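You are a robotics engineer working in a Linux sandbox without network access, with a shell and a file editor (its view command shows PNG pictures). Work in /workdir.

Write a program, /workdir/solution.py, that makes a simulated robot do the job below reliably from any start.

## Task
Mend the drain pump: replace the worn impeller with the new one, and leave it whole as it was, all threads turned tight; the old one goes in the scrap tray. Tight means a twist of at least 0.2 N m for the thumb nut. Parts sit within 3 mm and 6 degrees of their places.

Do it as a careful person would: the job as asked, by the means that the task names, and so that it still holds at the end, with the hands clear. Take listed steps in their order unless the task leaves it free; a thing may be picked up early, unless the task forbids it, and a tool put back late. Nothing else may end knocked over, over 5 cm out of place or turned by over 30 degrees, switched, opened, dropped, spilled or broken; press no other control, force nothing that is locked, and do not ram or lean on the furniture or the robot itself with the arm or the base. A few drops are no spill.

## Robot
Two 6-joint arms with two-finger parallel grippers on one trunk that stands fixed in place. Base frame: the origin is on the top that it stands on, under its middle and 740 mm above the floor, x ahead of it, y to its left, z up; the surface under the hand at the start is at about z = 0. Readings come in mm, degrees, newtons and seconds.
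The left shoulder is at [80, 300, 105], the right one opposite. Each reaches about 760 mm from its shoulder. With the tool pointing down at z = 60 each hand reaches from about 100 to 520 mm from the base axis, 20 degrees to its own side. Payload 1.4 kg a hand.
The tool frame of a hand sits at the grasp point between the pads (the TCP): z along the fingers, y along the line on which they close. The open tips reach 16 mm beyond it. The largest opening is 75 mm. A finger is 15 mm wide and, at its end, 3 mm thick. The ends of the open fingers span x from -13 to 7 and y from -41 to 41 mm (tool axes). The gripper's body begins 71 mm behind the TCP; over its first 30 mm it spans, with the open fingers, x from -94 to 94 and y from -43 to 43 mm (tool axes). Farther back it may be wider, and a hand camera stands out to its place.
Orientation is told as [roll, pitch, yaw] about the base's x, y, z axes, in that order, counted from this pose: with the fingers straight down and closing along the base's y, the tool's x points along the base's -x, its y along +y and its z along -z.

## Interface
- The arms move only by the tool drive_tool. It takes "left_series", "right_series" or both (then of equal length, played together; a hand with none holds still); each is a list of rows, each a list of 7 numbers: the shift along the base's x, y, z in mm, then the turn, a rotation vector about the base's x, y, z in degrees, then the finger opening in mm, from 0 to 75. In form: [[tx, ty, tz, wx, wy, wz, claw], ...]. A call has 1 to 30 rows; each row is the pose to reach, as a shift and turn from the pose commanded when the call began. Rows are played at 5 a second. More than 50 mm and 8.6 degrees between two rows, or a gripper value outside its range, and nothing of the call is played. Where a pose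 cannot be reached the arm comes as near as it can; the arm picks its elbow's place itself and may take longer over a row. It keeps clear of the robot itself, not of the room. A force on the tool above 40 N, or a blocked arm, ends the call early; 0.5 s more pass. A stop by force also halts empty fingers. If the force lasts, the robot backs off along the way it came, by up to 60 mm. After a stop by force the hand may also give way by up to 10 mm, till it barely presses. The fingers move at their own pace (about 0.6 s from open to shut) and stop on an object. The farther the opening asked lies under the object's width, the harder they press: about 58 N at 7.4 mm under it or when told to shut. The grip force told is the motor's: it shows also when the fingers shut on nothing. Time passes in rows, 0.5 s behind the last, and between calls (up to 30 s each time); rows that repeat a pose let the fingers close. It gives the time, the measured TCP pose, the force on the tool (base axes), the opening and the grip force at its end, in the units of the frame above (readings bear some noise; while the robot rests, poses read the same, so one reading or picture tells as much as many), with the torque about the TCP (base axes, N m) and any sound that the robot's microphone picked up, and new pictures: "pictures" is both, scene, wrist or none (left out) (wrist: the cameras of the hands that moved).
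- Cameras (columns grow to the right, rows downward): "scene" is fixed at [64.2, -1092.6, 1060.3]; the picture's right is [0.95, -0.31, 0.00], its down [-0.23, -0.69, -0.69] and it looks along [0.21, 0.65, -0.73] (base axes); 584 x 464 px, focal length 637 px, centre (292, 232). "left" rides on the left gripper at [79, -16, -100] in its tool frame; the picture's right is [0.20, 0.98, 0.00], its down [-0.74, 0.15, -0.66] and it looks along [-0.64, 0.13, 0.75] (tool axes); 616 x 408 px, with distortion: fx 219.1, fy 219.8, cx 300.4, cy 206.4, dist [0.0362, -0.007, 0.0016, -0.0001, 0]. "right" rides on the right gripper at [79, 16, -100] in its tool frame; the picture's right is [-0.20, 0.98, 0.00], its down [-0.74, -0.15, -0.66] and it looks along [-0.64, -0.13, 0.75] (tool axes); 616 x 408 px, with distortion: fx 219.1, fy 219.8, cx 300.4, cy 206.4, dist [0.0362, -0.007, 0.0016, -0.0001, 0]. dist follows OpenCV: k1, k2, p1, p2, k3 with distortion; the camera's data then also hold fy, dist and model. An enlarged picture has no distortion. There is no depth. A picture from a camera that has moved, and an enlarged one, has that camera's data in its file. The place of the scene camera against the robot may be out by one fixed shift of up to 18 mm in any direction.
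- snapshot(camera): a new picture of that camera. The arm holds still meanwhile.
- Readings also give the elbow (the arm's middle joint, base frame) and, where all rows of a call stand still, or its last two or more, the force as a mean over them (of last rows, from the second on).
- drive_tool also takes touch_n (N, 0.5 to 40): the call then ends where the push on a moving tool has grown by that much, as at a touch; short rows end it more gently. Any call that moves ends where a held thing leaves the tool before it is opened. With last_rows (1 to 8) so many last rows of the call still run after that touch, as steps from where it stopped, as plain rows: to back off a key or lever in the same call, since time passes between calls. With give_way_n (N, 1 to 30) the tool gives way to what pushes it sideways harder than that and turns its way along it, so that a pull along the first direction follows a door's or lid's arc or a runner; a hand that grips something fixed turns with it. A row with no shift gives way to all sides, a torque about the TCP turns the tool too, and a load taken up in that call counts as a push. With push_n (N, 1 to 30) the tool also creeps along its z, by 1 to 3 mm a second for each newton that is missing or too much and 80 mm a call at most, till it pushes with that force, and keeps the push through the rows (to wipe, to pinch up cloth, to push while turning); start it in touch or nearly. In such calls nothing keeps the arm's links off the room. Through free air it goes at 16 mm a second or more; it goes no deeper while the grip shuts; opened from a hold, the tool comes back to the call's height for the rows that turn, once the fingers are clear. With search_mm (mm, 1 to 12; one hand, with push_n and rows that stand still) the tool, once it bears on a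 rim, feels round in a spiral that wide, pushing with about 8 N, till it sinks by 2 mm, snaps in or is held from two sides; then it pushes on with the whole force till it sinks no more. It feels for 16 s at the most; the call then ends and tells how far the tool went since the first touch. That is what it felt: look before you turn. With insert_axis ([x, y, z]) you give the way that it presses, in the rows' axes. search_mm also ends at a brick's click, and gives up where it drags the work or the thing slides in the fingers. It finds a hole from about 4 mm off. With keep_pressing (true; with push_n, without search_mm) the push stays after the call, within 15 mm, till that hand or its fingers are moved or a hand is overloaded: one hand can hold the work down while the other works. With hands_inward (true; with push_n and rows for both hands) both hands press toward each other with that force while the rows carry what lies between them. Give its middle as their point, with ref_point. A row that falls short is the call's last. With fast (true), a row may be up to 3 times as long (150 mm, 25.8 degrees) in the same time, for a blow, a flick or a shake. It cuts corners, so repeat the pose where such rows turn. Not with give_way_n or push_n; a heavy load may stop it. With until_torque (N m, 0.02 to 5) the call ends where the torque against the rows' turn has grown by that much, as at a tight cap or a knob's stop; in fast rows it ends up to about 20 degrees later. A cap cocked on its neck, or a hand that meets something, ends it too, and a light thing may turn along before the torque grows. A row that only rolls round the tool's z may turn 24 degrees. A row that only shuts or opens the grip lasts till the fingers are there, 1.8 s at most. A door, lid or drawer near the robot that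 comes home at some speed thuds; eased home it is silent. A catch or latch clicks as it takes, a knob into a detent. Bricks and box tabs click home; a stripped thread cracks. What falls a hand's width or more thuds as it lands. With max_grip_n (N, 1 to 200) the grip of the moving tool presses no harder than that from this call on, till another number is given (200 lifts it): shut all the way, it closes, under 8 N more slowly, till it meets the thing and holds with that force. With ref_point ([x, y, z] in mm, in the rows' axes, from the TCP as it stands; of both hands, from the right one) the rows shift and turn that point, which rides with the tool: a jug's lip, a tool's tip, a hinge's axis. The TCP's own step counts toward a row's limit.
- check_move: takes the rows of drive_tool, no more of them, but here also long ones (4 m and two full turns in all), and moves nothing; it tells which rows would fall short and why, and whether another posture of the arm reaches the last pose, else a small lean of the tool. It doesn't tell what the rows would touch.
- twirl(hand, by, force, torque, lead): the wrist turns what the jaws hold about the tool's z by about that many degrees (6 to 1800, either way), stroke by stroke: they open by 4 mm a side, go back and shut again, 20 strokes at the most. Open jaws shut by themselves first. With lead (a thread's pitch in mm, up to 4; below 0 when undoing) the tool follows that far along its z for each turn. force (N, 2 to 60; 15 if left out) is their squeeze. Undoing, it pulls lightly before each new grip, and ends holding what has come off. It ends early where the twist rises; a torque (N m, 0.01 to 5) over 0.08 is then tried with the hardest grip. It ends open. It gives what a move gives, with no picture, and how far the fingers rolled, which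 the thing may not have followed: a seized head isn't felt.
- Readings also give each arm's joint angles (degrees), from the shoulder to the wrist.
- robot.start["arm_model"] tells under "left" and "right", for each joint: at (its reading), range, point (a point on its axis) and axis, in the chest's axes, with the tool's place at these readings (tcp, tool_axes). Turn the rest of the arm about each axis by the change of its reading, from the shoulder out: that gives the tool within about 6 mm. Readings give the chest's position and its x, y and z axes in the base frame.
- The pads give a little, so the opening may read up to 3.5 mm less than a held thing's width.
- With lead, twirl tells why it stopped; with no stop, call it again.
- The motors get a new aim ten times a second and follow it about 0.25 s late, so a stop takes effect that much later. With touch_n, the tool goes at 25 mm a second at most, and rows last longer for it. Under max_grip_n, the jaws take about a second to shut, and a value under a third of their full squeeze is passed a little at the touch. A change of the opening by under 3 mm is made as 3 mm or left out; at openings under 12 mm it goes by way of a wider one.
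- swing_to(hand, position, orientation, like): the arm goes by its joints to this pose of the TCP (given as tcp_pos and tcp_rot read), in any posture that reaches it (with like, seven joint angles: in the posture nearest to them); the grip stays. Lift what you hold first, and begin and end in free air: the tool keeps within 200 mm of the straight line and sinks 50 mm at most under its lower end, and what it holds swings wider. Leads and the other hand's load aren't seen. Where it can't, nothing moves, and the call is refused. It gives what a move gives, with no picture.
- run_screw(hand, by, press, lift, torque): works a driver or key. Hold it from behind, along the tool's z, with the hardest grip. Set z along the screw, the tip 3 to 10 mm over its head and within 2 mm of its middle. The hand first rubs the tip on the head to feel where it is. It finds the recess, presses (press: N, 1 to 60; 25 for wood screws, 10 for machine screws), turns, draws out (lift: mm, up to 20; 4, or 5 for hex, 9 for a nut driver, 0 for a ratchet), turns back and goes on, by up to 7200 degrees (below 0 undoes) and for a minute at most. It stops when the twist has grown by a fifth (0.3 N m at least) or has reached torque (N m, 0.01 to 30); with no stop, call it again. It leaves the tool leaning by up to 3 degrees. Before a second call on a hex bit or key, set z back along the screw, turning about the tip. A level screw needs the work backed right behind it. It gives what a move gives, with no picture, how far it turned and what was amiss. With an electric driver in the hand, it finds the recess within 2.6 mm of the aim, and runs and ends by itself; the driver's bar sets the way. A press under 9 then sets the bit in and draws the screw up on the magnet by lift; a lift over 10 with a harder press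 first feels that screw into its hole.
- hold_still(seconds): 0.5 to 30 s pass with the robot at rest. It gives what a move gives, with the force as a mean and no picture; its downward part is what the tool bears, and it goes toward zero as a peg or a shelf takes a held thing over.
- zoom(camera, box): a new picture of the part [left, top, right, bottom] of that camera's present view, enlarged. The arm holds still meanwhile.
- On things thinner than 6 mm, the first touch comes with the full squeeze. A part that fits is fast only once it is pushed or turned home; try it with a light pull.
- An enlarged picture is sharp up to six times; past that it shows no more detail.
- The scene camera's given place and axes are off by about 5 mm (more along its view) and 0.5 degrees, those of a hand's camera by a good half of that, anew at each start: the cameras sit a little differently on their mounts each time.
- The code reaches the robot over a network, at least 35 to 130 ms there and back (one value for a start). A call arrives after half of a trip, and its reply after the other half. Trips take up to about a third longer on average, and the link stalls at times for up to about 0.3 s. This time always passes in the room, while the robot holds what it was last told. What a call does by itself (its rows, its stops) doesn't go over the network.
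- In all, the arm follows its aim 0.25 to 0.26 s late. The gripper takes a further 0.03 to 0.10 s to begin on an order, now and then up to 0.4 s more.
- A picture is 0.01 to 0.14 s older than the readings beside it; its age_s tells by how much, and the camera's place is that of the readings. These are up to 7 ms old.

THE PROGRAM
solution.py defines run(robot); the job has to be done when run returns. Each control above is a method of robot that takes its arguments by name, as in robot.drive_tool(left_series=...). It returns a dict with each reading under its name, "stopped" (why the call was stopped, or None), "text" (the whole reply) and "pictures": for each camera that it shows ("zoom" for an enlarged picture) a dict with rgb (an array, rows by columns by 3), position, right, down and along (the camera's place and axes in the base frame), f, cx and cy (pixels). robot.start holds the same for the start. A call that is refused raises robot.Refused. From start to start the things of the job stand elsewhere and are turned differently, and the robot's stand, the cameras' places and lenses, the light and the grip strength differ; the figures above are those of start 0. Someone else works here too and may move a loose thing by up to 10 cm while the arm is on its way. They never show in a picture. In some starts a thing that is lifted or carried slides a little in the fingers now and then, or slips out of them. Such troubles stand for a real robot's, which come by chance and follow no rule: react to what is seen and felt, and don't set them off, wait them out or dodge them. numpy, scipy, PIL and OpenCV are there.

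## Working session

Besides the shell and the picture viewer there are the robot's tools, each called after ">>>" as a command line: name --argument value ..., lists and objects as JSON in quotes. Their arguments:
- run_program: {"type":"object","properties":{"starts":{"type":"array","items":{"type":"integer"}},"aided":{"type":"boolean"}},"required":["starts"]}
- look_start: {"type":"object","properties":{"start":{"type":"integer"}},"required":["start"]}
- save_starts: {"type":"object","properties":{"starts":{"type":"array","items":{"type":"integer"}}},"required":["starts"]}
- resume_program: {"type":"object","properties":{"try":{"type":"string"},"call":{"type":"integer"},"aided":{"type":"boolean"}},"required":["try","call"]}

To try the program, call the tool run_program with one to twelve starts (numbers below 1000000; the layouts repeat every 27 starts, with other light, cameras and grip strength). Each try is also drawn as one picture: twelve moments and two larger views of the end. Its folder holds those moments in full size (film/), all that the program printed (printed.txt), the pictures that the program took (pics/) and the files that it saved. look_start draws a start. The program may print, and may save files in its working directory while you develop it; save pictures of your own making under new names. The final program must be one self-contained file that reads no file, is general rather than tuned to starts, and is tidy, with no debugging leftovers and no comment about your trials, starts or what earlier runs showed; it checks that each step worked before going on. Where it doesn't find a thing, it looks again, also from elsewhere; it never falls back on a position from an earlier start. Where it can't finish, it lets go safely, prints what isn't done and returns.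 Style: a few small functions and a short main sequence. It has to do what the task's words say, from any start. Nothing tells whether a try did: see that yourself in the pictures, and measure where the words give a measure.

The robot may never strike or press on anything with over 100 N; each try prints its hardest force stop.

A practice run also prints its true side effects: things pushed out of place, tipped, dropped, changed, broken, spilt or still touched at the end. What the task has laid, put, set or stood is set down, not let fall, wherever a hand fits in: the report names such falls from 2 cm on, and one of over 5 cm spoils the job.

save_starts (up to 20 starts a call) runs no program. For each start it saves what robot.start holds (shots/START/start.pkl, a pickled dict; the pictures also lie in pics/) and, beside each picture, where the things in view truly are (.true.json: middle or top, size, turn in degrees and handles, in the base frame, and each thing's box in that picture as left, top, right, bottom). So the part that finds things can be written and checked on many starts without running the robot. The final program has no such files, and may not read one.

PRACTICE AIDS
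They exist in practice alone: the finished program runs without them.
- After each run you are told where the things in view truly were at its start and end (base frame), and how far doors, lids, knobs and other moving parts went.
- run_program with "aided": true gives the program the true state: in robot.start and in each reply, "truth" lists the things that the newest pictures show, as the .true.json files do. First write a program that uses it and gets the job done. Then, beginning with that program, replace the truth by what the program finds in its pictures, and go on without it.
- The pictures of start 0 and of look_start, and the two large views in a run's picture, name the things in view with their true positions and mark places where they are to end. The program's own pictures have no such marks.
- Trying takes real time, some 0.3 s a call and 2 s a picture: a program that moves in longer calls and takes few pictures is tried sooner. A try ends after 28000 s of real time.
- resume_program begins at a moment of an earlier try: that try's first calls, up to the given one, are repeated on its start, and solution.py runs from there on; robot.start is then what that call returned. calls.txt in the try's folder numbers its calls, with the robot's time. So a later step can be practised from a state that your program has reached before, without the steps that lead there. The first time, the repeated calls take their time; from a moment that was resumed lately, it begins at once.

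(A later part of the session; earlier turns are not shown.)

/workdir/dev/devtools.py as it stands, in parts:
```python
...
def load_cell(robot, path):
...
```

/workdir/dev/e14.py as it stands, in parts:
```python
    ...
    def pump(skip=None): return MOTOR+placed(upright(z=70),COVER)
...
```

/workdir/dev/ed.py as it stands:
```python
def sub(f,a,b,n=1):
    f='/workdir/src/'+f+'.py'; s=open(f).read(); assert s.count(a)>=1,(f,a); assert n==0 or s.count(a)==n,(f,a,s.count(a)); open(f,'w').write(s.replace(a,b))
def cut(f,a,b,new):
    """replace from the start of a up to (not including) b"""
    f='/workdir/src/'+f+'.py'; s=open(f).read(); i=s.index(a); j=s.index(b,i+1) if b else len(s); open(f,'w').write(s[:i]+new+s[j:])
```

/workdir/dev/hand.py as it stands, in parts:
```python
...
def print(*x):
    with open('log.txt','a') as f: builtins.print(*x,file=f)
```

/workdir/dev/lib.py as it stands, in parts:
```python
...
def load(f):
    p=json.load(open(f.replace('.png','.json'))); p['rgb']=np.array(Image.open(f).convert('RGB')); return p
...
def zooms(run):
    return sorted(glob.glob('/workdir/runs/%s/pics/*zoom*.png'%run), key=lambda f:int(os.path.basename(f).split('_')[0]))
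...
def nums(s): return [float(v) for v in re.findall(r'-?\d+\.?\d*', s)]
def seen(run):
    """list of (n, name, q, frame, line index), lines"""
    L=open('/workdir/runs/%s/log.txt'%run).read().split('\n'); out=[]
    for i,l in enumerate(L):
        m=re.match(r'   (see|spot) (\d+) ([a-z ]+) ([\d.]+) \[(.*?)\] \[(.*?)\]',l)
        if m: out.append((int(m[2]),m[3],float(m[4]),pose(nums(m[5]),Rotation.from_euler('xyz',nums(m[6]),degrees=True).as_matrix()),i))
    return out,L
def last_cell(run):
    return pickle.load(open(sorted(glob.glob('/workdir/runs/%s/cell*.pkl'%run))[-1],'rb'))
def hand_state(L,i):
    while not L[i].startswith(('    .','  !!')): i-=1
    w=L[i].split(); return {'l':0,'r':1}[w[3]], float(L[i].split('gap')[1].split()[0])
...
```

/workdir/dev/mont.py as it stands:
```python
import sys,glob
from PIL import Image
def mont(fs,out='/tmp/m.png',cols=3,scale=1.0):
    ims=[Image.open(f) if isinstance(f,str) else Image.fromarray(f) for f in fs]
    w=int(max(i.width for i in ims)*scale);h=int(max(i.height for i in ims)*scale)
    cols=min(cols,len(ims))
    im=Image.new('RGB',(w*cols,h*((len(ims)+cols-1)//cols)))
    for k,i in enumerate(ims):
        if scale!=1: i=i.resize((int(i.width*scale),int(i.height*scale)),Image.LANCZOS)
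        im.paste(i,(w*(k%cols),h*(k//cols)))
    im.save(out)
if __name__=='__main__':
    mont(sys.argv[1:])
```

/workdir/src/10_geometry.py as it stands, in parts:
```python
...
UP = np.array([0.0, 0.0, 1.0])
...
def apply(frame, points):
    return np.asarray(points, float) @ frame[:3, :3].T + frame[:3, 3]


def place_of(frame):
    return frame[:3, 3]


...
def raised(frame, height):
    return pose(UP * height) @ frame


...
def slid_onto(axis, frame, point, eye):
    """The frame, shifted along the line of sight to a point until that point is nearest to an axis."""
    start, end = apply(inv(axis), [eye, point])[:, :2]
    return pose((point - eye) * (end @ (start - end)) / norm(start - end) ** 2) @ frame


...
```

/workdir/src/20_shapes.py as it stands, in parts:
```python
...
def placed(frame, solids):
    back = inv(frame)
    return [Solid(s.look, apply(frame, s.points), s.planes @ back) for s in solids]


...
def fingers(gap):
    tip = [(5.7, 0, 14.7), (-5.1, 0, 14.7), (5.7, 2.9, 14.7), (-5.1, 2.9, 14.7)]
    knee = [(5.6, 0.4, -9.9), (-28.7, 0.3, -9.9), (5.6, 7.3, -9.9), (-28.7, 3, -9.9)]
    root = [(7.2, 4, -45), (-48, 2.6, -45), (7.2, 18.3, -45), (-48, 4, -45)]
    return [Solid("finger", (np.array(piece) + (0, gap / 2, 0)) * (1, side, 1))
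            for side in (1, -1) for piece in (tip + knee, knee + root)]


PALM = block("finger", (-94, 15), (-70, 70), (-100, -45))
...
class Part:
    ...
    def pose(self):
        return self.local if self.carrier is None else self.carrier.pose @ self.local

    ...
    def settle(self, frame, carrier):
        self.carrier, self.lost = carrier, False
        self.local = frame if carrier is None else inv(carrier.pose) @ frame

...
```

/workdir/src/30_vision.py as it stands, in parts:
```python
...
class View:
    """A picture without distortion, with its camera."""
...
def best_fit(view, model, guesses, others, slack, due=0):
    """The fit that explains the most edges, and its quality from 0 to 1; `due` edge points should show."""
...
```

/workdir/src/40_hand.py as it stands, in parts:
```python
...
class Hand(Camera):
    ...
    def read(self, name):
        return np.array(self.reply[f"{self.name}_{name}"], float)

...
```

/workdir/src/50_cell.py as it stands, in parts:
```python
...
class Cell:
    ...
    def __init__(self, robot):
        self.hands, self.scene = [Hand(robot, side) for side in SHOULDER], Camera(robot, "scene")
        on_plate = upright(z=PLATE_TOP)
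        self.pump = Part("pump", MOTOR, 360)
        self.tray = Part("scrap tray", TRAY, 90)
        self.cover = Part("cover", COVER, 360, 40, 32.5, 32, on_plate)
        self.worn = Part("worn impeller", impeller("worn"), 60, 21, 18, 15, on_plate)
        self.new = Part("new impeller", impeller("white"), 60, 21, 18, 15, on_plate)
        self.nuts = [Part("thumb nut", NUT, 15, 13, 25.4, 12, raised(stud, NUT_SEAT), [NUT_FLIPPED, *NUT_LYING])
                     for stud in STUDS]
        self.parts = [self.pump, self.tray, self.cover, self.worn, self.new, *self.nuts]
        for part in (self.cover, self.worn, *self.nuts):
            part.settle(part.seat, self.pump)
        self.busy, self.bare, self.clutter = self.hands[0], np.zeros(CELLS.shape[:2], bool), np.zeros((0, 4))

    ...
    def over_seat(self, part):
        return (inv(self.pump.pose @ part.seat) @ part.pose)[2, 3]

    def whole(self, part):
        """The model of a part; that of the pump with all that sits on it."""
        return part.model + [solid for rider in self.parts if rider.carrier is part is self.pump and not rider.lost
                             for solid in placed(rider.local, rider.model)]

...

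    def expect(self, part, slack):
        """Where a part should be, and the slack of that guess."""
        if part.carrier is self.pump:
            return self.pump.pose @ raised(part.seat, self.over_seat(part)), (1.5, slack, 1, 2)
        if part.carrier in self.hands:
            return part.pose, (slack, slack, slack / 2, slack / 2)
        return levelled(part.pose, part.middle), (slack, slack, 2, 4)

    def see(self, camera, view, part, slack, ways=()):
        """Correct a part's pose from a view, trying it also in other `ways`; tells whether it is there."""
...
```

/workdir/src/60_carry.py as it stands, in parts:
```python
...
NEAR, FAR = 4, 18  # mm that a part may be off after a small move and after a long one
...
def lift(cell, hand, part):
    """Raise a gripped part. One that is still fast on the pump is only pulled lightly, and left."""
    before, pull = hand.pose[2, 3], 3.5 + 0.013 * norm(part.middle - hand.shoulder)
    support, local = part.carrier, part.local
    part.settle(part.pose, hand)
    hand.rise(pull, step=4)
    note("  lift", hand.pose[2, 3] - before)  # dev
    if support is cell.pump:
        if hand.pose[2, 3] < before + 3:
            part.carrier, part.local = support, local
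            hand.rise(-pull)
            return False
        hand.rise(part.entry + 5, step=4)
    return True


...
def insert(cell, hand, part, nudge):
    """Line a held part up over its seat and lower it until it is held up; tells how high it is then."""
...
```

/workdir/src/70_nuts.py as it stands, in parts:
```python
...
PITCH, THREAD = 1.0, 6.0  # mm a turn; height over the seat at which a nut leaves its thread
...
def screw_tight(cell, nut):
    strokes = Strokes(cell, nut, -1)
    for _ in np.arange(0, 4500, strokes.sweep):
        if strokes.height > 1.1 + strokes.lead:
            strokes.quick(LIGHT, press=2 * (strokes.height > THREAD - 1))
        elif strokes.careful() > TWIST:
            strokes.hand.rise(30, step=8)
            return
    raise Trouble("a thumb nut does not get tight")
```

```bash
cd /workdir && ls runs | tail -14 && ls runs/032_start8/pics | sed -n 100,112p && grep -n -A22 'STEP mount thumb nut' runs/032_start8/log.txt | sed -n 1,5p | cut -c1-200; grep -n 'stroke \|TROUBLE\|STEP' runs/032_start8/log.txt | cut -c1-150 | tail -75
```

```text
031_start24
031_start32
032_start0
032_start10
032_start13
032_start16
032_start17
032_start21
032_start23
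032_start24
032_start26
032_start6
032_start8
032_start9
124_zoom.png
127_zoom.json
127_zoom.png
130_zoom.json
130_zoom.png
132_zoom.json
132_zoom.png
135_zoom.json
135_zoom.png
137_zoom.json
137_zoom.png
140_zoom.json
140_zoom.png
618:STEP mount thumb nut call 382 872
619- plan thumb nut 6.59 right
620- travel right level 160 [ 297.  -583.8   62.5] [-49.6  22.1  89.4  59.   92.  -13.1]
621-    . 383 605.0 r 14 [ 293.1 -581.    68.8] lag [-1.1  0.7 -2.2] F [-1.6  0.9 -0.5] T [ 2 -3  4] gap 41.5 0.0  
622-   see 134 thumb nut 0.92 [ 295.7 -585.5    3.8] [  -0.3   -0.9 -141.3] (298, -582, 9, 147, 0)
320:  stroke 0.42 [-0.1  2.6 -0.4] 0.09 [(287, -393, 51, -124, 0)] (237, -417, 99, -124, 0) 521
324:  stroke 0.45 [ 1.2 -0.1  1.5] 0.02 [(287, -393, 51, -124, 0)] (237, -417, 99, -124, 0) 525
328:  stroke 0.86 [ 0.3 -0.4  0.2] 0.05 [(287, -393, 51, -125, 0)] (236, -417, 100, 73, 0) 536
332:  stroke 1.42 [-0.7  0.9  0.1] 0.05 [(287, -393, 51, -125, 0)] (236, -417, 100, -95, 0) 547
336:  stroke 1.91 [0.  0.6 0.3] 0.05 [(287, -393, 51, -125, 0)] (236, -417, 101, 105, 0) 558
340:  stroke 2.48 [ 1.  -0.5 -0.4] 0.04 [(286, -393, 51, -125, 0)] (235, -416, 101, -57, 0) 568
344:  stroke 3.07 [-0.8  0.9  0. ] 0.04 [(286, -393, 51, -125, 0)] (235, -416, 102, 142, 0) 578
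348:  stroke 3.65 [0.9 0.2 0.8] 0.08 [(286, -393, 51, -125, 0)] (235, -416, 102, -19, 0) 586
352:  stroke 4.2 [-1.4 -0.3 -0.8] 0.04 [(285, -393, 51, -126, 0)] (234, -416, 103, 177, 0) 595
356:  stroke 4.69 [ 0.5 -0.3 -0.7] 0.07 [(285, -393, 51, -126, 0)] (234, -416, 103, 17, 0) 604
365:  stroke 5.3 [-0.1 -0.1  0.9] 0.02 [(285, -393, 51, -126, 0)] (234, -416, 104, -144, 0) 617
374:  stroke 5.81 [-0.4  0.1  0.1] 0.04 [(285, -393, 51, -126, 0)] (234, -416, 104, 55, 0) 634
395:STEP park cover call 236 662
431:STEP study worn impeller call 260 696
437:STEP scrap worn impeller call 262 700
475:TROUBLE the scrap tray is not where it should be
487:STEP scrap worn impeller call 298 752
493:STEP mount new impeller call 300 757
551:STEP mount cover call 337 811
618:STEP mount thumb nut call 382 872
694:  stroke 5.69 [-6.3  0.  -0.2] 0.07 [(285, -393, 51, -126, 0)] (330, -426, 105, 156, 0) 938
698:  stroke 5.63 [ 5.1 -0.9  0.4] 0.07 [(285, -393, 51, -126, 0)] (330, -426, 105, 157, 0) 941
702:  stroke 5.56 [ 0.8  0.2 -0.6] 0.04 [(285, -393, 51, -126, 0)] (330, -426, 105, 157, 0) 944
706:  stroke 5.38 [ 0.2  1.  -0.4] 0.09 [(285, -393, 51, -126, 0)] (330, -426, 104, -40, 0) 954
710:  stroke 5.12 [ 0.4 -0.2 -0. ] 0.08 [(285, -393, 51, -126, 0)] (330, -426, 104, 123, 0) 964
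714:  stroke 5.09 [0.6 0.4 1.1] 0.07 [(285, -393, 51, -126, 0)] (330, -426, 103, -73, 0) 976
718:  stroke 5.11 [-0.1 -0.6  0.2] 0.06 [(285, -393, 51, -126, 0)] (330, -426, 103, 89, 0) 987
722:  stroke 2.68 [ 0.2  0.8 -2. ] 0.04 [(285, -393, 51, -126, 0)] (330, -426, 102, -105, 0) 998
726:  stroke 2.55 [-0.7 -0.8  0.4] 0.07 [(285, -393, 51, -126, 0)] (330, -426, 102, 58, 0) 1007
730:  stroke 2.37 [-1.4 -0.1  0.8] 0.06 [(285, -393, 51, -126, 0)] (330, -426, 101, -138, 0) 1017
734:  stroke 2.37 [ 2.2 -1.5  0.3] 0.08 [(285, -393, 51, -126, 0)] (330, -426, 101, 29, 0) 1030
738:  stroke 2.36 [ 0.   0.6 -0.1] 0.08 [(285, -393, 51, -126, 0)] (330, -426, 100, -164, 0) 1044
742:  stroke -0.19 [ 0.6  1.3 -1.4] 0.01 [(285, -393, 51, -126, 0)] (330, -426, 100, -4, 0) 1058
766:  stroke -0.22 [ 0.  -0.9  0.3] 0.02 [(285, -393, 51, -126, 0)] (330, -426, 99, -179, 0) 1090
784:  stroke -0.43 [-0.4  0.2  0.6] 0.01 [(285, -393, 51, -126, 0)] (330, -426, 99, 144, 0) 1117
786:STEP mount thumb nut call 476 1118
859:  stroke 6.14 [-6.5  0.1  0.9] 0.08 [(285, -393, 51, -126, 0)] (290, -337, 105, -63, 0) 1182
863:  stroke 6.11 [ 3.7 -2.  -0.5] 0.06 [(285, -393, 51, -126, 0)] (290, -337, 105, -63, 0) 1185
867:  stroke 6.17 [3.3 0.7 0.4] 0.08 [(285, -393, 51, -126, 0)] (290, -337, 105, -63, 0) 1189
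871:  stroke 6.21 [-0.4  1.1 -0.6] 0.1 [(285, -393, 51, -126, 0)] (290, -337, 105, -63, 0) 1193
875:  stroke 5.69 [-0.4 -0.  -0.5] 0.08 [(285, -393, 51, -126, 0)] (290, -337, 104, 98, 0) 1204
879:  stroke 5.05 [ 0.2  0.2 -1.1] 0.05 [(285, -393, 51, -126, 0)] (290, -337, 104, -97, 0) 1215
883:  stroke 4.67 [ 0.  -0.6  0.1] 0.06 [(285, -393, 51, -126, 0)] (290, -337, 103, 65, 0) 1227
887:  stroke 3.99 [-0.3 -0.1 -0.6] 0.05 [(284, -393, 51, -126, 0)] (290, -337, 103, -134, 0) 1238
891:  stroke 3.55 [-0.4  0.1 -0.1] 0.07 [(284, -393, 51, -126, 0)] (290, -337, 102, 30, 0) 1249
895:  stroke 2.95 [-0.5  0.2  0.9] 0.05 [(284, -393, 51, -126, 0)] (290, -337, 102, -169, 0) 1260
899:  stroke 2.46 [-0.7  0.3  0.1] 0.09 [(284, -393, 51, -126, 0)] (290, -337, 101, -5, 0) 1270
903:  stroke 1.83 [ 0.4  0.1 -0.1] 0.05 [(284, -393, 51, -126, 0)] (290, -337, 101, 156, 0) 1282
907:  stroke 1.26 [ 1.4 -0.3  0. ] 0.09 [(284, -393, 51, -126, 0)] (290, -337, 100, -43, 0) 1294
931:  stroke 0.83 [-0.9 -0.  -0.1] 0.11 [(284, -393, 51, -125, 0)] (289, -337, 100, 139, 0) 1332
955:  stroke 0.29 [-0.3 -0.7 -0.5] 0.05 [(284, -393, 51, -125, 0)] (289, -337, 99, -40, 0) 1368
973:  stroke 0.24 [-1.2  0.2  0.6] 0.09 [(284, -393, 51, -125, 0)] (289, -337, 99, -80, 0) 1393
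975:STEP mount thumb nut call 581 1394
1050:  stroke 5.51 [-5.4  0.9  1.3] 0.06 [(284, -393, 51, -125, 0)] (233, -416, 105, 154, 0) 1463
1054:  stroke 5.46 [ 2.3 -0.7 -0. ] 0.07 [(284, -393, 51, -125, 0)] (233, -416, 105, 154, 0) 1466
1058:  stroke 5.44 [ 2.3  0.  -0.6] 0.05 [(284, -393, 51, -125, 0)] (233, -416, 105, 154, 0) 1469
1062:  stroke 5.42 [ 0.2  1.5 -0.4] 0.06 [(284, -393, 51, -125, 0)] (233, -416, 105, 154, 0) 1473
1066:  stroke 5.4 [-1.3 -0.5  0. ] 0.06 [(284, -393, 51, -125, 0)] (233, -416, 104, -44, 0) 1485
1070:  stroke 5.39 [ 0.7 -1.  -0.5] 0.02 [(284, -393, 51, -125, 0)] (233, -416, 104, 121, 0) 1497
1074:  stroke 5.34 [ 0.5 -0.7  0.9] 0.08 [(284, -393, 51, -126, 0)] (233, -416, 103, -77, 0) 1508
1078:  stroke 5.28 [ 1.4  0.2 -1.1] 0.06 [(284, -393, 51, -126, 0)] (233, -416, 103, 87, 0) 1519
1082:  stroke 5.2 [ 1.4 -0.6  0.4] 0.05 [(284, -393, 51, -126, 0)] (233, -416, 102, -110, 0) 1529
1086:  stroke 5.09 [-1.3  0.  -0.5] 0.08 [(284, -393, 51, -126, 0)] (233, -416, 102, 50, 0) 1539
1090:  stroke 4.89 [-1.4 -0.1 -0.1] 0.03 [(284, -393, 51, -126, 0)] (233, -416, 101, -142, 0) 1550
1093:TROUBLE the pump is not where it should be
1099:STEP mount thumb nut call 652 1568
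1114:  stroke 1.21 [-4.2  0.4  1.4] 0.07 [(284, -393, 51, -126, 0)] (233, -416, 101, 23, 0) 1580
1118:  stroke 1.2 [ 3.4 -0.6 -1.5] 0.08 [(284, -393, 51, -126, 0)] (233, -416, 101, 23, 0) 1584
1122:  stroke 1.18 [1.8 0.1 0.3] 0.08 [(284, -393, 51, -126, 0)] (233, -416, 101, 23, 0) 1589
1126:  stroke 1.16 [ 0.9  0.6 -1.3] 0.06 [(284, -393, 51, -126, 0)] (233, -416, 101, 23, 0) 1593
1150:  stroke 1.14 [-0.4  0.6  0.9] 0.03 [(283, -393, 51, -126, 0)] (232, -416, 100, -155, 0) 1628
1174:  stroke 1.11 [-0.5  0.5 -0.2] 0.06 [(283, -393, 51, -126, 0)] (232, -416, 100, 27, 0) 1664
1198:  stroke 1.08 [ 0.3 -0.1  0.6] 0.05 [(283, -393, 51, -126, 0)] (232, -416, 99, -153, 0) 1701
1220:  stroke 1.02 [-1.1  0.7  0.4] -0.02 [(283, -393, 51, -126, 0)] (232, -416, 99, 141, 0) 1733
1222:STEP scrap worn impeller call 718 1735
```

```bash
cd /workdir && cat > /tmp/p1.py <<'E'
exec(open('/workdir/dev/ed.py').read())
cut('50_cell','    def whole(self, part):','    def expect(','''    def joined(self, part):
        """A part; the pump together with all that is home on it."""
        return [part] + [rider for rider in self.parts if rider.carrier is part is self.pump
                         and not rider.lost and np.allclose(rider.local, rider.seat)]

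    def whole(self, part):
        return part.model + [solid for rider in self.joined(part)[1:] for solid in placed(rider.local, rider.model)]

    def surroundings(self, part, camera):
        """What may hide a part. Parked nuts are left out, since one may have been taken for another."""
        rest = [other for other in self.parts if other.known and other not in self.joined(part)
                and (other.carrier or other not in self.nuts)]
        return camera.body() + [solid for other in rest for solid in placed(other.pose, other.model)]

''')
E
python3 /tmp/p1.py
cat > dev/replay.py <<'E'
exec(open('/workdir/dev/lib.py').read())
def note(*x): LAST.append(x)
LAST=[]
class Cam:
    def __init__(s,b): s.b=b
    def body(s): return s.b
def strokes(run):
    S,L=seen(run); Z=zooms(run); data=last_cell(run)
    st=[i for i,l in enumerate(L) if l.startswith('STEP')]+[len(L)]
    for i0,i1 in zip(st,st[1:]):
        if 'thumb nut' not in L[i0]: continue
        lines=[i for i in range(i0,i1) if L[i].startswith('  stroke')]
        if not lines: continue
        cell=load_cell(None,'/workdir/runs/%s/cell%04d.pkl'%(run,int(L[i0].split('call')[1].split()[0])))
        first=[s for s in S if s[4]<lines[0]][-2:]
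        if first[0][1]!='pump': continue
        cell.pump.local=first[0][3]
        nut=min(cell.nuts,key=lambda n:norm((cell.pump.pose@n.seat)[:2,3]-first[1][3][:2,3]))
        nut.settle(slid_onto(cell.pump.pose@nut.seat,first[1][3],apply(first[1][3],UP*13),place_of(first[1][3])+UP*100+1),cell.pump)
        nut.local=raised(nut.seat,nums(L[lines[0]])[0])
        out=[]
        for i in lines:
            n=[s for s in S if s[4]<i][-1][0]
            h,gap=hand_state(L,i); c=data['cams'][h]; v=View(load(Z[n-1]),c['correction'])
            cam=Cam(placed(v.camera@inv(c['mount']@c['correction']),fingers(gap)+PALM))
            LAST.clear()
            a=cell.see(cam,v,cell.pump,NEAR); b=any(cell.see(cam,v,nut,d) for d in (2,8))
            w=nums(L[i].split(')]')[1])
            out.append((w[2]-99,nums(L[i])[0],cell.over_seat(nut),LAST[0][3],LAST[-1][3],[s for s in S if s[0]==n][0][2],n))
        yield L[i0],np.array(out)
if __name__=='__main__':
    for run in sys.argv[1:]:
        for name,o in strokes(run):
            print(run,name[5:10],'n',len(o),'old err %.1f %.1f'%((o[:,1]-o[:,0]).min(),(o[:,1]-o[:,0]).max()),'new err %.1f %.1f'%((o[:,2]-o[:,0]).min(),(o[:,2]-o[:,0]).max()),'q pump old %.2f new %.2f nut %.2f'%(o[:,5].min(),o[:,3].min(),o[:,4].min()),flush=True)
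E
(python3 dev/replay.py 032_start8 032_start0 032_start13 032_start6 032_start10 > /tmp/r1.txt 2>&1 &  python3 dev/replay.py 032_start16 032_start21 032_start24 032_start26 > /tmp/r2.txt 2>&1; wait); cat /tmp/r1.txt /tmp/r2.txt
```

```text
032_start8 park  n 14 old err -0.9 0.0 new err -0.7 0.3 q pump old 0.80 new 0.85 nut 0.82
032_start8 park  n 16 old err -3.0 -0.1 new err -0.1 0.8 q pump old 0.65 new 0.87 nut 0.80
032_start8 park  n 4 old err -0.5 -0.4 new err 0.1 0.4 q pump old 0.83 new 0.87 nut 0.85
032_start8 park  n 14 old err -0.1 0.8 new err -0.1 0.9 q pump old 0.86 new 0.85 nut 0.84
032_start8 mount n 15 old err -1.2 1.4 new err -1.3 -0.4 q pump old 0.63 new 0.74 nut 0.86
032_start8 mount n 16 old err -0.2 0.7 new err -0.2 0.6 q pump old 0.80 new 0.88 nut 0.88
032_start8 mount n 11 old err -0.6 2.9 new err -1.4 -0.0 q pump old 0.56 new 0.71 nut 0.88
032_start8 mount n 8 old err -0.8 1.1 new err -1.7 -0.2 q pump old 0.64 new 0.69 nut 0.78
032_start0 park  n 14 old err -0.9 -0.1 new err -0.8 0.0 q pump old 0.79 new 0.81 nut 0.78
032_start0 park  n 14 old err -4.3 -0.2 new err -0.7 0.2 q pump old 0.56 new 0.87 nut 0.78
032_start0 park  n 15 old err 0.2 0.8 new err 0.3 0.8 q pump old 0.85 new 0.88 nut 0.82
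032_start0 mount n 15 old err -1.4 2.4 new err -1.5 -0.7 q pump old 0.59 new 0.73 nut 0.88
032_start0 mount n 16 old err -0.3 0.6 new err -0.3 0.6 q pump old 0.75 new 0.82 nut 0.85
032_start0 mount n 14 old err -1.0 3.3 new err -0.3 1.0 q pump old 0.56 new 0.70 nut 0.84
032_start0 mount n 5 old err -1.0 -0.9 new err 0.6 1.3 q pump old 0.70 new 0.71 nut 0.80
032_start13 park  n 14 old err -0.1 1.0 new err 0.1 1.0 q pump old 0.81 new 0.85 nut 0.86
032_start13 park  n 19 old err -4.2 -0.3 new err -0.7 0.2 q pump old 0.60 new 0.84 nut 0.89
032_start13 park  n 19 old err -0.2 0.8 new err -0.2 0.8 q pump old 0.85 new 0.85 nut 0.81
032_start13 mount n 16 old err -0.9 2.0 new err -1.4 1.0 q pump old 0.60 new 0.69 nut 0.79
032_start13 mount n 16 old err -0.1 0.7 new err -0.2 0.7 q pump old 0.75 new 0.79 nut 0.85
032_start13 mount n 23 old err 0.1 2.7 new err 0.2 0.9 q pump old 0.57 new 0.81 nut 0.79
032_start6 park  n 25 old err -0.9 0.1 new err -0.7 0.2 q pump old 0.87 new 0.87 nut 0.85
032_start6 park  n 14 old err -1.3 -0.4 new err -1.0 0.0 q pump old 0.79 new 0.84 nut 0.70
032_start6 park  n 16 old err 0.5 1.1 new err 0.6 1.2 q pump old 0.83 new 0.84 nut 0.81
032_start6 mount n 23 old err 0.2 1.1 new err -0.0 0.7 q pump old 0.83 new 0.84 nut 0.87
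032_start6 mount n 16 old err -0.5 0.4 new err -0.6 0.4 q pump old 0.79 new 0.86 nut 0.83
032_start6 mount n 13 old err -0.3 3.3 new err -0.6 0.4 q pump old 0.59 new 0.81 nut 0.89
032_start6 mount n 7 old err -0.5 0.4 new err -0.6 -0.0 q pump old 0.77 new 0.81 nut 0.84
032_start10 park  n 14 old err -2.8 0.1 new err -0.4 0.5 q pump old 0.67 new 0.86 nut 0.81
032_start10 park  n 14 old err -0.1 0.8 new err -0.1 0.8 q pump old 0.85 new 0.89 nut 0.85
032_start10 park  n 15 old err -2.0 0.3 new err -0.7 0.1 q pump old 0.68 new 0.76 nut 0.81
032_start10 mount n 16 old err -0.0 0.7 new err -0.4 0.5 q pump old 0.75 new 0.84 nut 0.87
032_start10 mount n 11 old err -1.1 2.7 new err -0.5 0.3 q pump old 0.59 new 0.76 nut 0.85
032_start10 mount n 8 old err -1.6 0.1 new err -0.7 -0.1 q pump old 0.74 new 0.76 nut 0.88
032_start10 mount n 16 old err -1.0 0.2 new err -0.9 0.1 q pump old 0.76 new 0.81 nut 0.81
032_start16 park  n 14 old err -1.8 0.0 new err -0.4 0.4 q pump old 0.72 new 0.84 nut 0.76
032_start16 park  n 13 old err -1.2 -0.3 new err -0.9 -0.0 q pump old 0.79 new 0.84 nut 0.79
032_start16 park  n 14 old err -0.8 0.1 new err -0.6 0.4 q pump old 0.82 new 0.84 nut 0.82
032_start16 mount n 15 old err -0.0 0.7 new err -0.6 0.4 q pump old 0.74 new 0.80 nut 0.90
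032_start16 mount n 16 old err -0.7 0.3 new err -0.7 0.2 q pump old 0.76 new 0.84 nut 0.86
032_start16 mount n 16 old err -0.6 0.9 new err -1.0 0.1 q pump old 0.61 new 0.75 nut 0.88
032_start21 park  n 23 old err -1.0 -0.1 new err -0.8 0.2 q pump old 0.86 new 0.89 nut 0.80
032_start21 park  n 14 old err -0.2 0.7 new err -0.1 0.8 q pump old 0.76 new 0.79 nut 0.82
032_start21 park  n 15 old err -4.3 0.3 new err -0.4 0.4 q pump old 0.66 new 0.76 nut 0.78
032_start21 mount n 25 old err 0.1 1.1 new err 0.1 1.1 q pump old 0.89 new 0.89 nut 0.82
032_start21 mount n 15 old err -1.1 1.5 new err -0.5 0.5 q pump old 0.75 new 0.84 nut 0.84
032_start21 mount n 14 old err -0.7 0.4 new err -0.7 0.3 q pump old 0.79 new 0.83 nut 0.80
032_start24 park  n 16 old err -0.6 0.5 new err -0.1 0.8 q pump old 0.76 new 0.80 nut 0.90
032_start24 park  n 16 old err -4.0 -0.3 new err -0.7 0.1 q pump old 0.61 new 0.82 nut 0.83
032_start24 park  n 11 old err -0.4 0.6 new err -0.3 0.7 q pump old 0.87 new 0.92 nut 0.85
032_start24 mount n 21 old err -1.2 2.4 new err -1.5 -0.1 q pump old 0.63 new 0.79 nut 0.80
032_start24 mount n 12 old err 0.3 1.3 new err 0.3 1.2 q pump old 0.68 new 0.75 nut 0.81
032_start24 mount n 15 old err -1.5 0.1 new err -0.6 0.3 q pump old 0.66 new 0.70 nut 0.70
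032_start26 park  n 13 old err -1.0 -0.1 new err -0.9 -0.0 q pump old 0.82 new 0.88 nut 0.83
032_start26 park  n 15 old err -5.3 -0.4 new err -0.7 0.2 q pump old 0.55 new 0.88 nut 0.85
032_start26 park  n 15 old err -0.2 0.7 new err -0.1 0.8 q pump old 0.88 new 0.90 nut 0.86
032_start26 mount n 16 old err -1.4 0.5 new err -1.4 -0.6 q pump old 0.72 new 0.82 nut 0.85
032_start26 mount n 15 old err 0.0 1.1 new err -0.0 1.0 q pump old 0.79 new 0.81 nut 0.82
032_start26 mount n 12 old err -0.5 3.2 new err -0.3 0.6 q pump old 0.56 new 0.82 nut 0.83
032_start26 mount n 6 old err 0.0 0.2 new err -0.0 0.5 q pump old 0.76 new 0.81 nut 0.76
```

```bash
cd /workdir && cat > dev/regress.py <<'E'
# refit logged sightings (all but the strokes) with two edge responses
exec(open('/workdir/dev/lib.py').read())
def note(*x): pass
def mark(*x): pass
class Cam:
    def __init__(s,b): s.b=b
    def body(s): return s.b
def cases(run, names):
    S,L=seen(run); Z=zooms(run); data=last_cell(run)
    st=[i for i,l in enumerate(L) if l.startswith('STEP')]+[len(L)]
    for i0,i1 in zip(st,st[1:]):
        cell=load_cell(None,'/workdir/runs/%s/cell%04d.pkl'%(run,int(L[i0].split('call')[1].split()[0])))
        for j,(n,name,q,frame,i) in enumerate(S):
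            if not(i0<i<i1 and name in names and L[i].startswith('   see')): continue
            h,gap=hand_state(L,i); c=data['cams'][h]; v=View(load(Z[n-1]),c['correction'])
            others=placed(v.camera@inv(c['mount']@c['correction']),fingers(gap)+PALM)
            part={p.name:p for p in cell.parts}[name]
            for k in (j-1,j+1):
                if 0<=k<len(S) and S[k][0]==n and S[k][1]!=name:
                    o={p.name:p for p in cell.parts}[S[k][1]]; others=others+placed(S[k][3],o.model)
            yield n,name,q,frame,v,(cell.whole(part)),others
E
cat > /tmp/t.py <<'E'
exec(open('/workdir/dev/regress.py').read())
old=edge_response
def new(view, pixels, normals, steps, reach):
    offsets = np.arange(-reach - 3, reach + 4)[None, :, None]
    at = (pixels[:, None] + normals[:, None] * offsets).astype(np.float32)
    looks = cv2.remap(view.looks, at[..., 0], at[..., 1], cv2.INTER_LINEAR, borderMode=cv2.BORDER_REPLICATE)
    shares = gaussian_filter1d(looks, 0.8, axis=1, order=1)[:, 3:-3] * steps[:, None]
    faint = abs(steps[:, 0]) < 0.2
    shares[faint, :, 0] = abs(shares[faint, :, 0])
    coloured = norm(steps[:, 1:], axis=1) > 0.3
    shares[coloured, :, 0] = shares[coloured, :, 0].clip(0)
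    return 3.2 * shares.sum(2) / (steps ** 2).sum(1, keepdims=True)
rng=np.random.default_rng(0)
for run in sys.argv[1:]:
    res={}
    for n,name,q,frame,v,model,others in cases(run,('worn impeller','scrap tray')):
        g=pose(rng.normal(0,1,3))@frame; r=[]
        for edge_response in (old,new):
            f,qq=best_fit(v,model,[g],others,(4,4,2,4)); r+=[qq,norm(place_of(f)-place_of(frame))]
        res.setdefault(name,[]).append([q]+r)
    for name,r in res.items():
        r=np.array(r); print(run,name,len(r),'logged min %.2f | old min %.2f mean %.2f | new min %.2f mean %.2f | moved %.1f %.1f'%(r[:,0].min(),r[:,1].min(),r[:,1].mean(),r[:,3].min(),r[:,3].mean(),r[:,2].max(),r[:,4].max()),flush=True)
E
(python3 /tmp/t.py 032_start24 032_start8 032_start0 032_start13 032_start6  > /tmp/r1.txt 2>&1 &  python3 /tmp/t.py 032_start10 032_start16 032_start21 032_start26 032_start9 > /tmp/r2.txt 2>&1; wait); cat /tmp/r1.txt /tmp/r2.txt
```

```text
032_start24 worn impeller 20 logged min 0.51 | old min 0.54 mean 0.70 | new min 0.56 mean 0.80 | moved 2.3 2.1
032_start24 scrap tray 3 logged min 0.55 | old min 0.67 mean 0.75 | new min 0.66 mean 0.75 | moved 5.0 5.0
032_start8 worn impeller 8 logged min 0.74 | old min 0.27 mean 0.77 | new min 0.27 mean 0.77 | moved 2.7 2.7
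032_start8 scrap tray 4 logged min 0.54 | old min 0.81 mean 0.87 | new min 0.80 mean 0.87 | moved 5.7 5.7
032_start0 worn impeller 12 logged min 0.80 | old min 0.11 mean 0.83 | new min 0.12 mean 0.83 | moved 5.2 5.2
032_start0 scrap tray 3 logged min 0.59 | old min 0.85 mean 0.90 | new min 0.85 mean 0.89 | moved 2.2 2.2
032_start13 worn impeller 8 logged min 0.84 | old min 0.11 mean 0.79 | new min 0.13 mean 0.80 | moved 3.5 2.5
032_start13 scrap tray 3 logged min 0.60 | old min 0.72 mean 0.82 | new min 0.72 mean 0.80 | moved 5.0 5.0
032_start6 worn impeller 14 logged min 0.62 | old min 0.30 mean 0.85 | new min 0.30 mean 0.85 | moved 5.4 5.4
032_start6 scrap tray 3 logged min 0.58 | old min 0.73 mean 0.87 | new min 0.73 mean 0.87 | moved 3.6 3.7
032_start10 worn impeller 7 logged min 0.77 | old min 0.48 mean 0.82 | new min 0.48 mean 0.82 | moved 1.9 2.0
032_start10 scrap tray 3 logged min 0.64 | old min 0.82 mean 0.89 | new min 0.83 mean 0.89 | moved 5.8 5.8
032_start16 worn impeller 7 logged min 0.64 | old min 0.15 mean 0.72 | new min 0.07 mean 0.71 | moved 5.5 5.5
032_start16 scrap tray 4 logged min 0.53 | old min 0.81 mean 0.87 | new min 0.80 mean 0.87 | moved 1.6 1.6
032_start21 worn impeller 8 logged min 0.61 | old min 0.37 mean 0.71 | new min 0.37 mean 0.77 | moved 2.3 2.2
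032_start21 scrap tray 3 logged min 0.63 | old min 0.76 mean 0.86 | new min 0.79 mean 0.87 | moved 3.1 3.1
032_start26 worn impeller 9 logged min 0.85 | old min 0.13 mean 0.81 | new min 0.13 mean 0.81 | moved 3.0 3.0
032_start26 scrap tray 3 logged min 0.74 | old min 0.75 mean 0.83 | new min 0.75 mean 0.83 | moved 4.9 4.9
032_start9 worn impeller 7 logged min 0.84 | old min 0.18 mean 0.79 | new min 0.10 mean 0.79 | moved 1.6 1.9
032_start9 scrap tray 3 logged min 0.53 | old min 0.65 mean 0.79 | new min 0.65 mean 0.79 | moved 0.4 0.4
```

```bash
cd /workdir && cat > /tmp/p2.py <<'E'
exec(open('/workdir/dev/ed.py').read())
sub('30_vision','''    shares[faint, :, 0] = abs(shares[faint, :, 0])
''','''    shares[faint, :, 0] = abs(shares[faint, :, 0])
    coloured = norm(steps[:, 1:], axis=1) > 0.3  # glare may make the dark side of such an edge the lighter one
    shares[coloured, :, 0] = shares[coloured, :, 0].clip(0)
''')
sub('50_cell','60, 21, 18, 15','60, 22, 18, 15',2)
sub('60_carry','3.5 + 0.013 * norm(part.middle - hand.shoulder)','(3.5 if part in cell.nuts else 7) + 0.013 * norm(part.middle - hand.shoulder)')
sub('70_nuts','''    for _ in np.arange(0, 4500, strokes.sweep):
        if strokes.height > 1.1 + strokes.lead:
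''','''    seated_by = 360 * (strokes.height + 1) / PITCH
    for turned in np.arange(0, 4500, strokes.sweep):
        if strokes.height > 1.1 + strokes.lead and turned < seated_by:
''')
E
python3 /tmp/p2.py; grep -n 'covered' runs/032_*/log.txt | awk '{print $1,$3,$4,$5}' | tr '\n' ';' ; ls runs/032_start26/pics | grep -v zoom | grep png | tr '\n' ' '; python3 - <<'E'
import sys; sys.path.insert(0,'/workdir/dev')
from mont import mont
from PIL import Image
import numpy as np,glob
fs=sorted(f for f in glob.glob('/workdir/runs/032_start26/pics/*_right.png'))
print(fs)
mont([np.array(Image.open(f).convert('RGB')) for f in fs[-10:-1]],cols=3)
E
```

```text
runs/032_start0/log.txt:132: 0 57 57;runs/032_start0/log.txt:227: 0 57 57;runs/032_start0/log.txt:339: 0 57 57;runs/032_start0/log.txt:374: 0 309 821;runs/032_start10/log.txt:112: 0 57 57;runs/032_start10/log.txt:214: 0 57 57;runs/032_start10/log.txt:307: 0 57 57;runs/032_start10/log.txt:346: 0 338 821;runs/032_start13/log.txt:140: 0 57 57;runs/032_start13/log.txt:257: 0 57 57;runs/032_start13/log.txt:391: 0 57 57;runs/032_start13/log.txt:426: 0 351 821;runs/032_start16/log.txt:124: 0 57 57;runs/032_start16/log.txt:217: 0 57 57;runs/032_start16/log.txt:312: 0 57 57;runs/032_start16/log.txt:348: 0 386 821;runs/032_start17/log.txt:146: 0 57 57;runs/032_start17/log.txt:233: 0 57 57;runs/032_start17/log.txt:343: 0 57 57;runs/032_start17/log.txt:378: 0 310 821;runs/032_start21/log.txt:158: 0 57 57;runs/032_start21/log.txt:261: 0 57 57;runs/032_start21/log.txt:354: 0 57 57;runs/032_start21/log.txt:388: 0 378 821;runs/032_start23/log.txt:187: 0 57 57;runs/032_start23/log.txt:306: 0 57 57;runs/032_start23/log.txt:414: 0 57 57;runs/032_start23/log.txt:453: 0 380 821;runs/032_start24/log.txt:149: 0 57 57;runs/032_start24/log.txt:255: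 0 57 57;runs/032_start24/log.txt:352: 0 57 57;runs/032_start24/log.txt:390: 0 367 821;runs/032_start26/log.txt:131: 0 57 57;runs/032_start26/log.txt:229: 0 57 57;runs/032_start26/log.txt:336: 0 57 57;runs/032_start26/log.txt:375: 257 315 821;runs/032_start26/log.txt:382: 240 296 821;runs/032_start26/log.txt:389: 250 308 821;runs/032_start26/log.txt:396: 279 330 821;runs/032_start26/log.txt:403: 0 401 821;runs/032_start6/log.txt:201: 0 57 57;runs/032_start6/log.txt:290: 0 57 57;runs/032_start6/log.txt:412: 0 57 57;runs/032_start6/log.txt:450: 0 316 821;runs/032_start8/log.txt:147: 0 57 57;runs/032_start8/log.txt:278: 0 57 57;runs/032_start8/log.txt:382: 0 57 57;runs/032_start8/log.txt:419: 0 321 821;runs/032_start9/log.txt:118: 0 57 57;runs/032_start9/log.txt:239: 0 57 57;runs/032_start9/log.txt:354: 0 57 57;runs/032_start9/log.txt:389: 0 323 821;000_left.png 000_right.png 000_scene.png 010_left.png 022_left.png 032_right.png 037_right.png 041_scene.png 100_right.png 167_right.png 239_right.png 267_right.png 271_right.png 275_right.png 280_right.png 284_right.png 297_right.png 299_right.png 750_right.png ['/workdir/runs/032_start26/pics/000_right.png', '/workdir/runs/032_start26/pics/032_right.png', '/workdir/runs/032_start26/pics/037_right.png', '/workdir/runs/032_start26/pics/100_right.png', '/workdir/runs/032_start26/pics/167_right.png', '/workdir/runs/032_start26/pics/239_right.png', '/workdir/runs/032_start26/pics/267_right.png', '/workdir/runs/032_start26/pics/271_right.png', '/workdir/runs/032_start26/pics/275_right.png', '/workdir/runs/032_start26/pics/280_right.png', '/workdir/runs/032_start26/pics/284_right.png', '/workdir/runs/032_start26/pics/297_right.png', '/workdir/runs/032_start26/pics/299_right.png', '/workdir/runs/032_start26/pics/750_right.png']
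```

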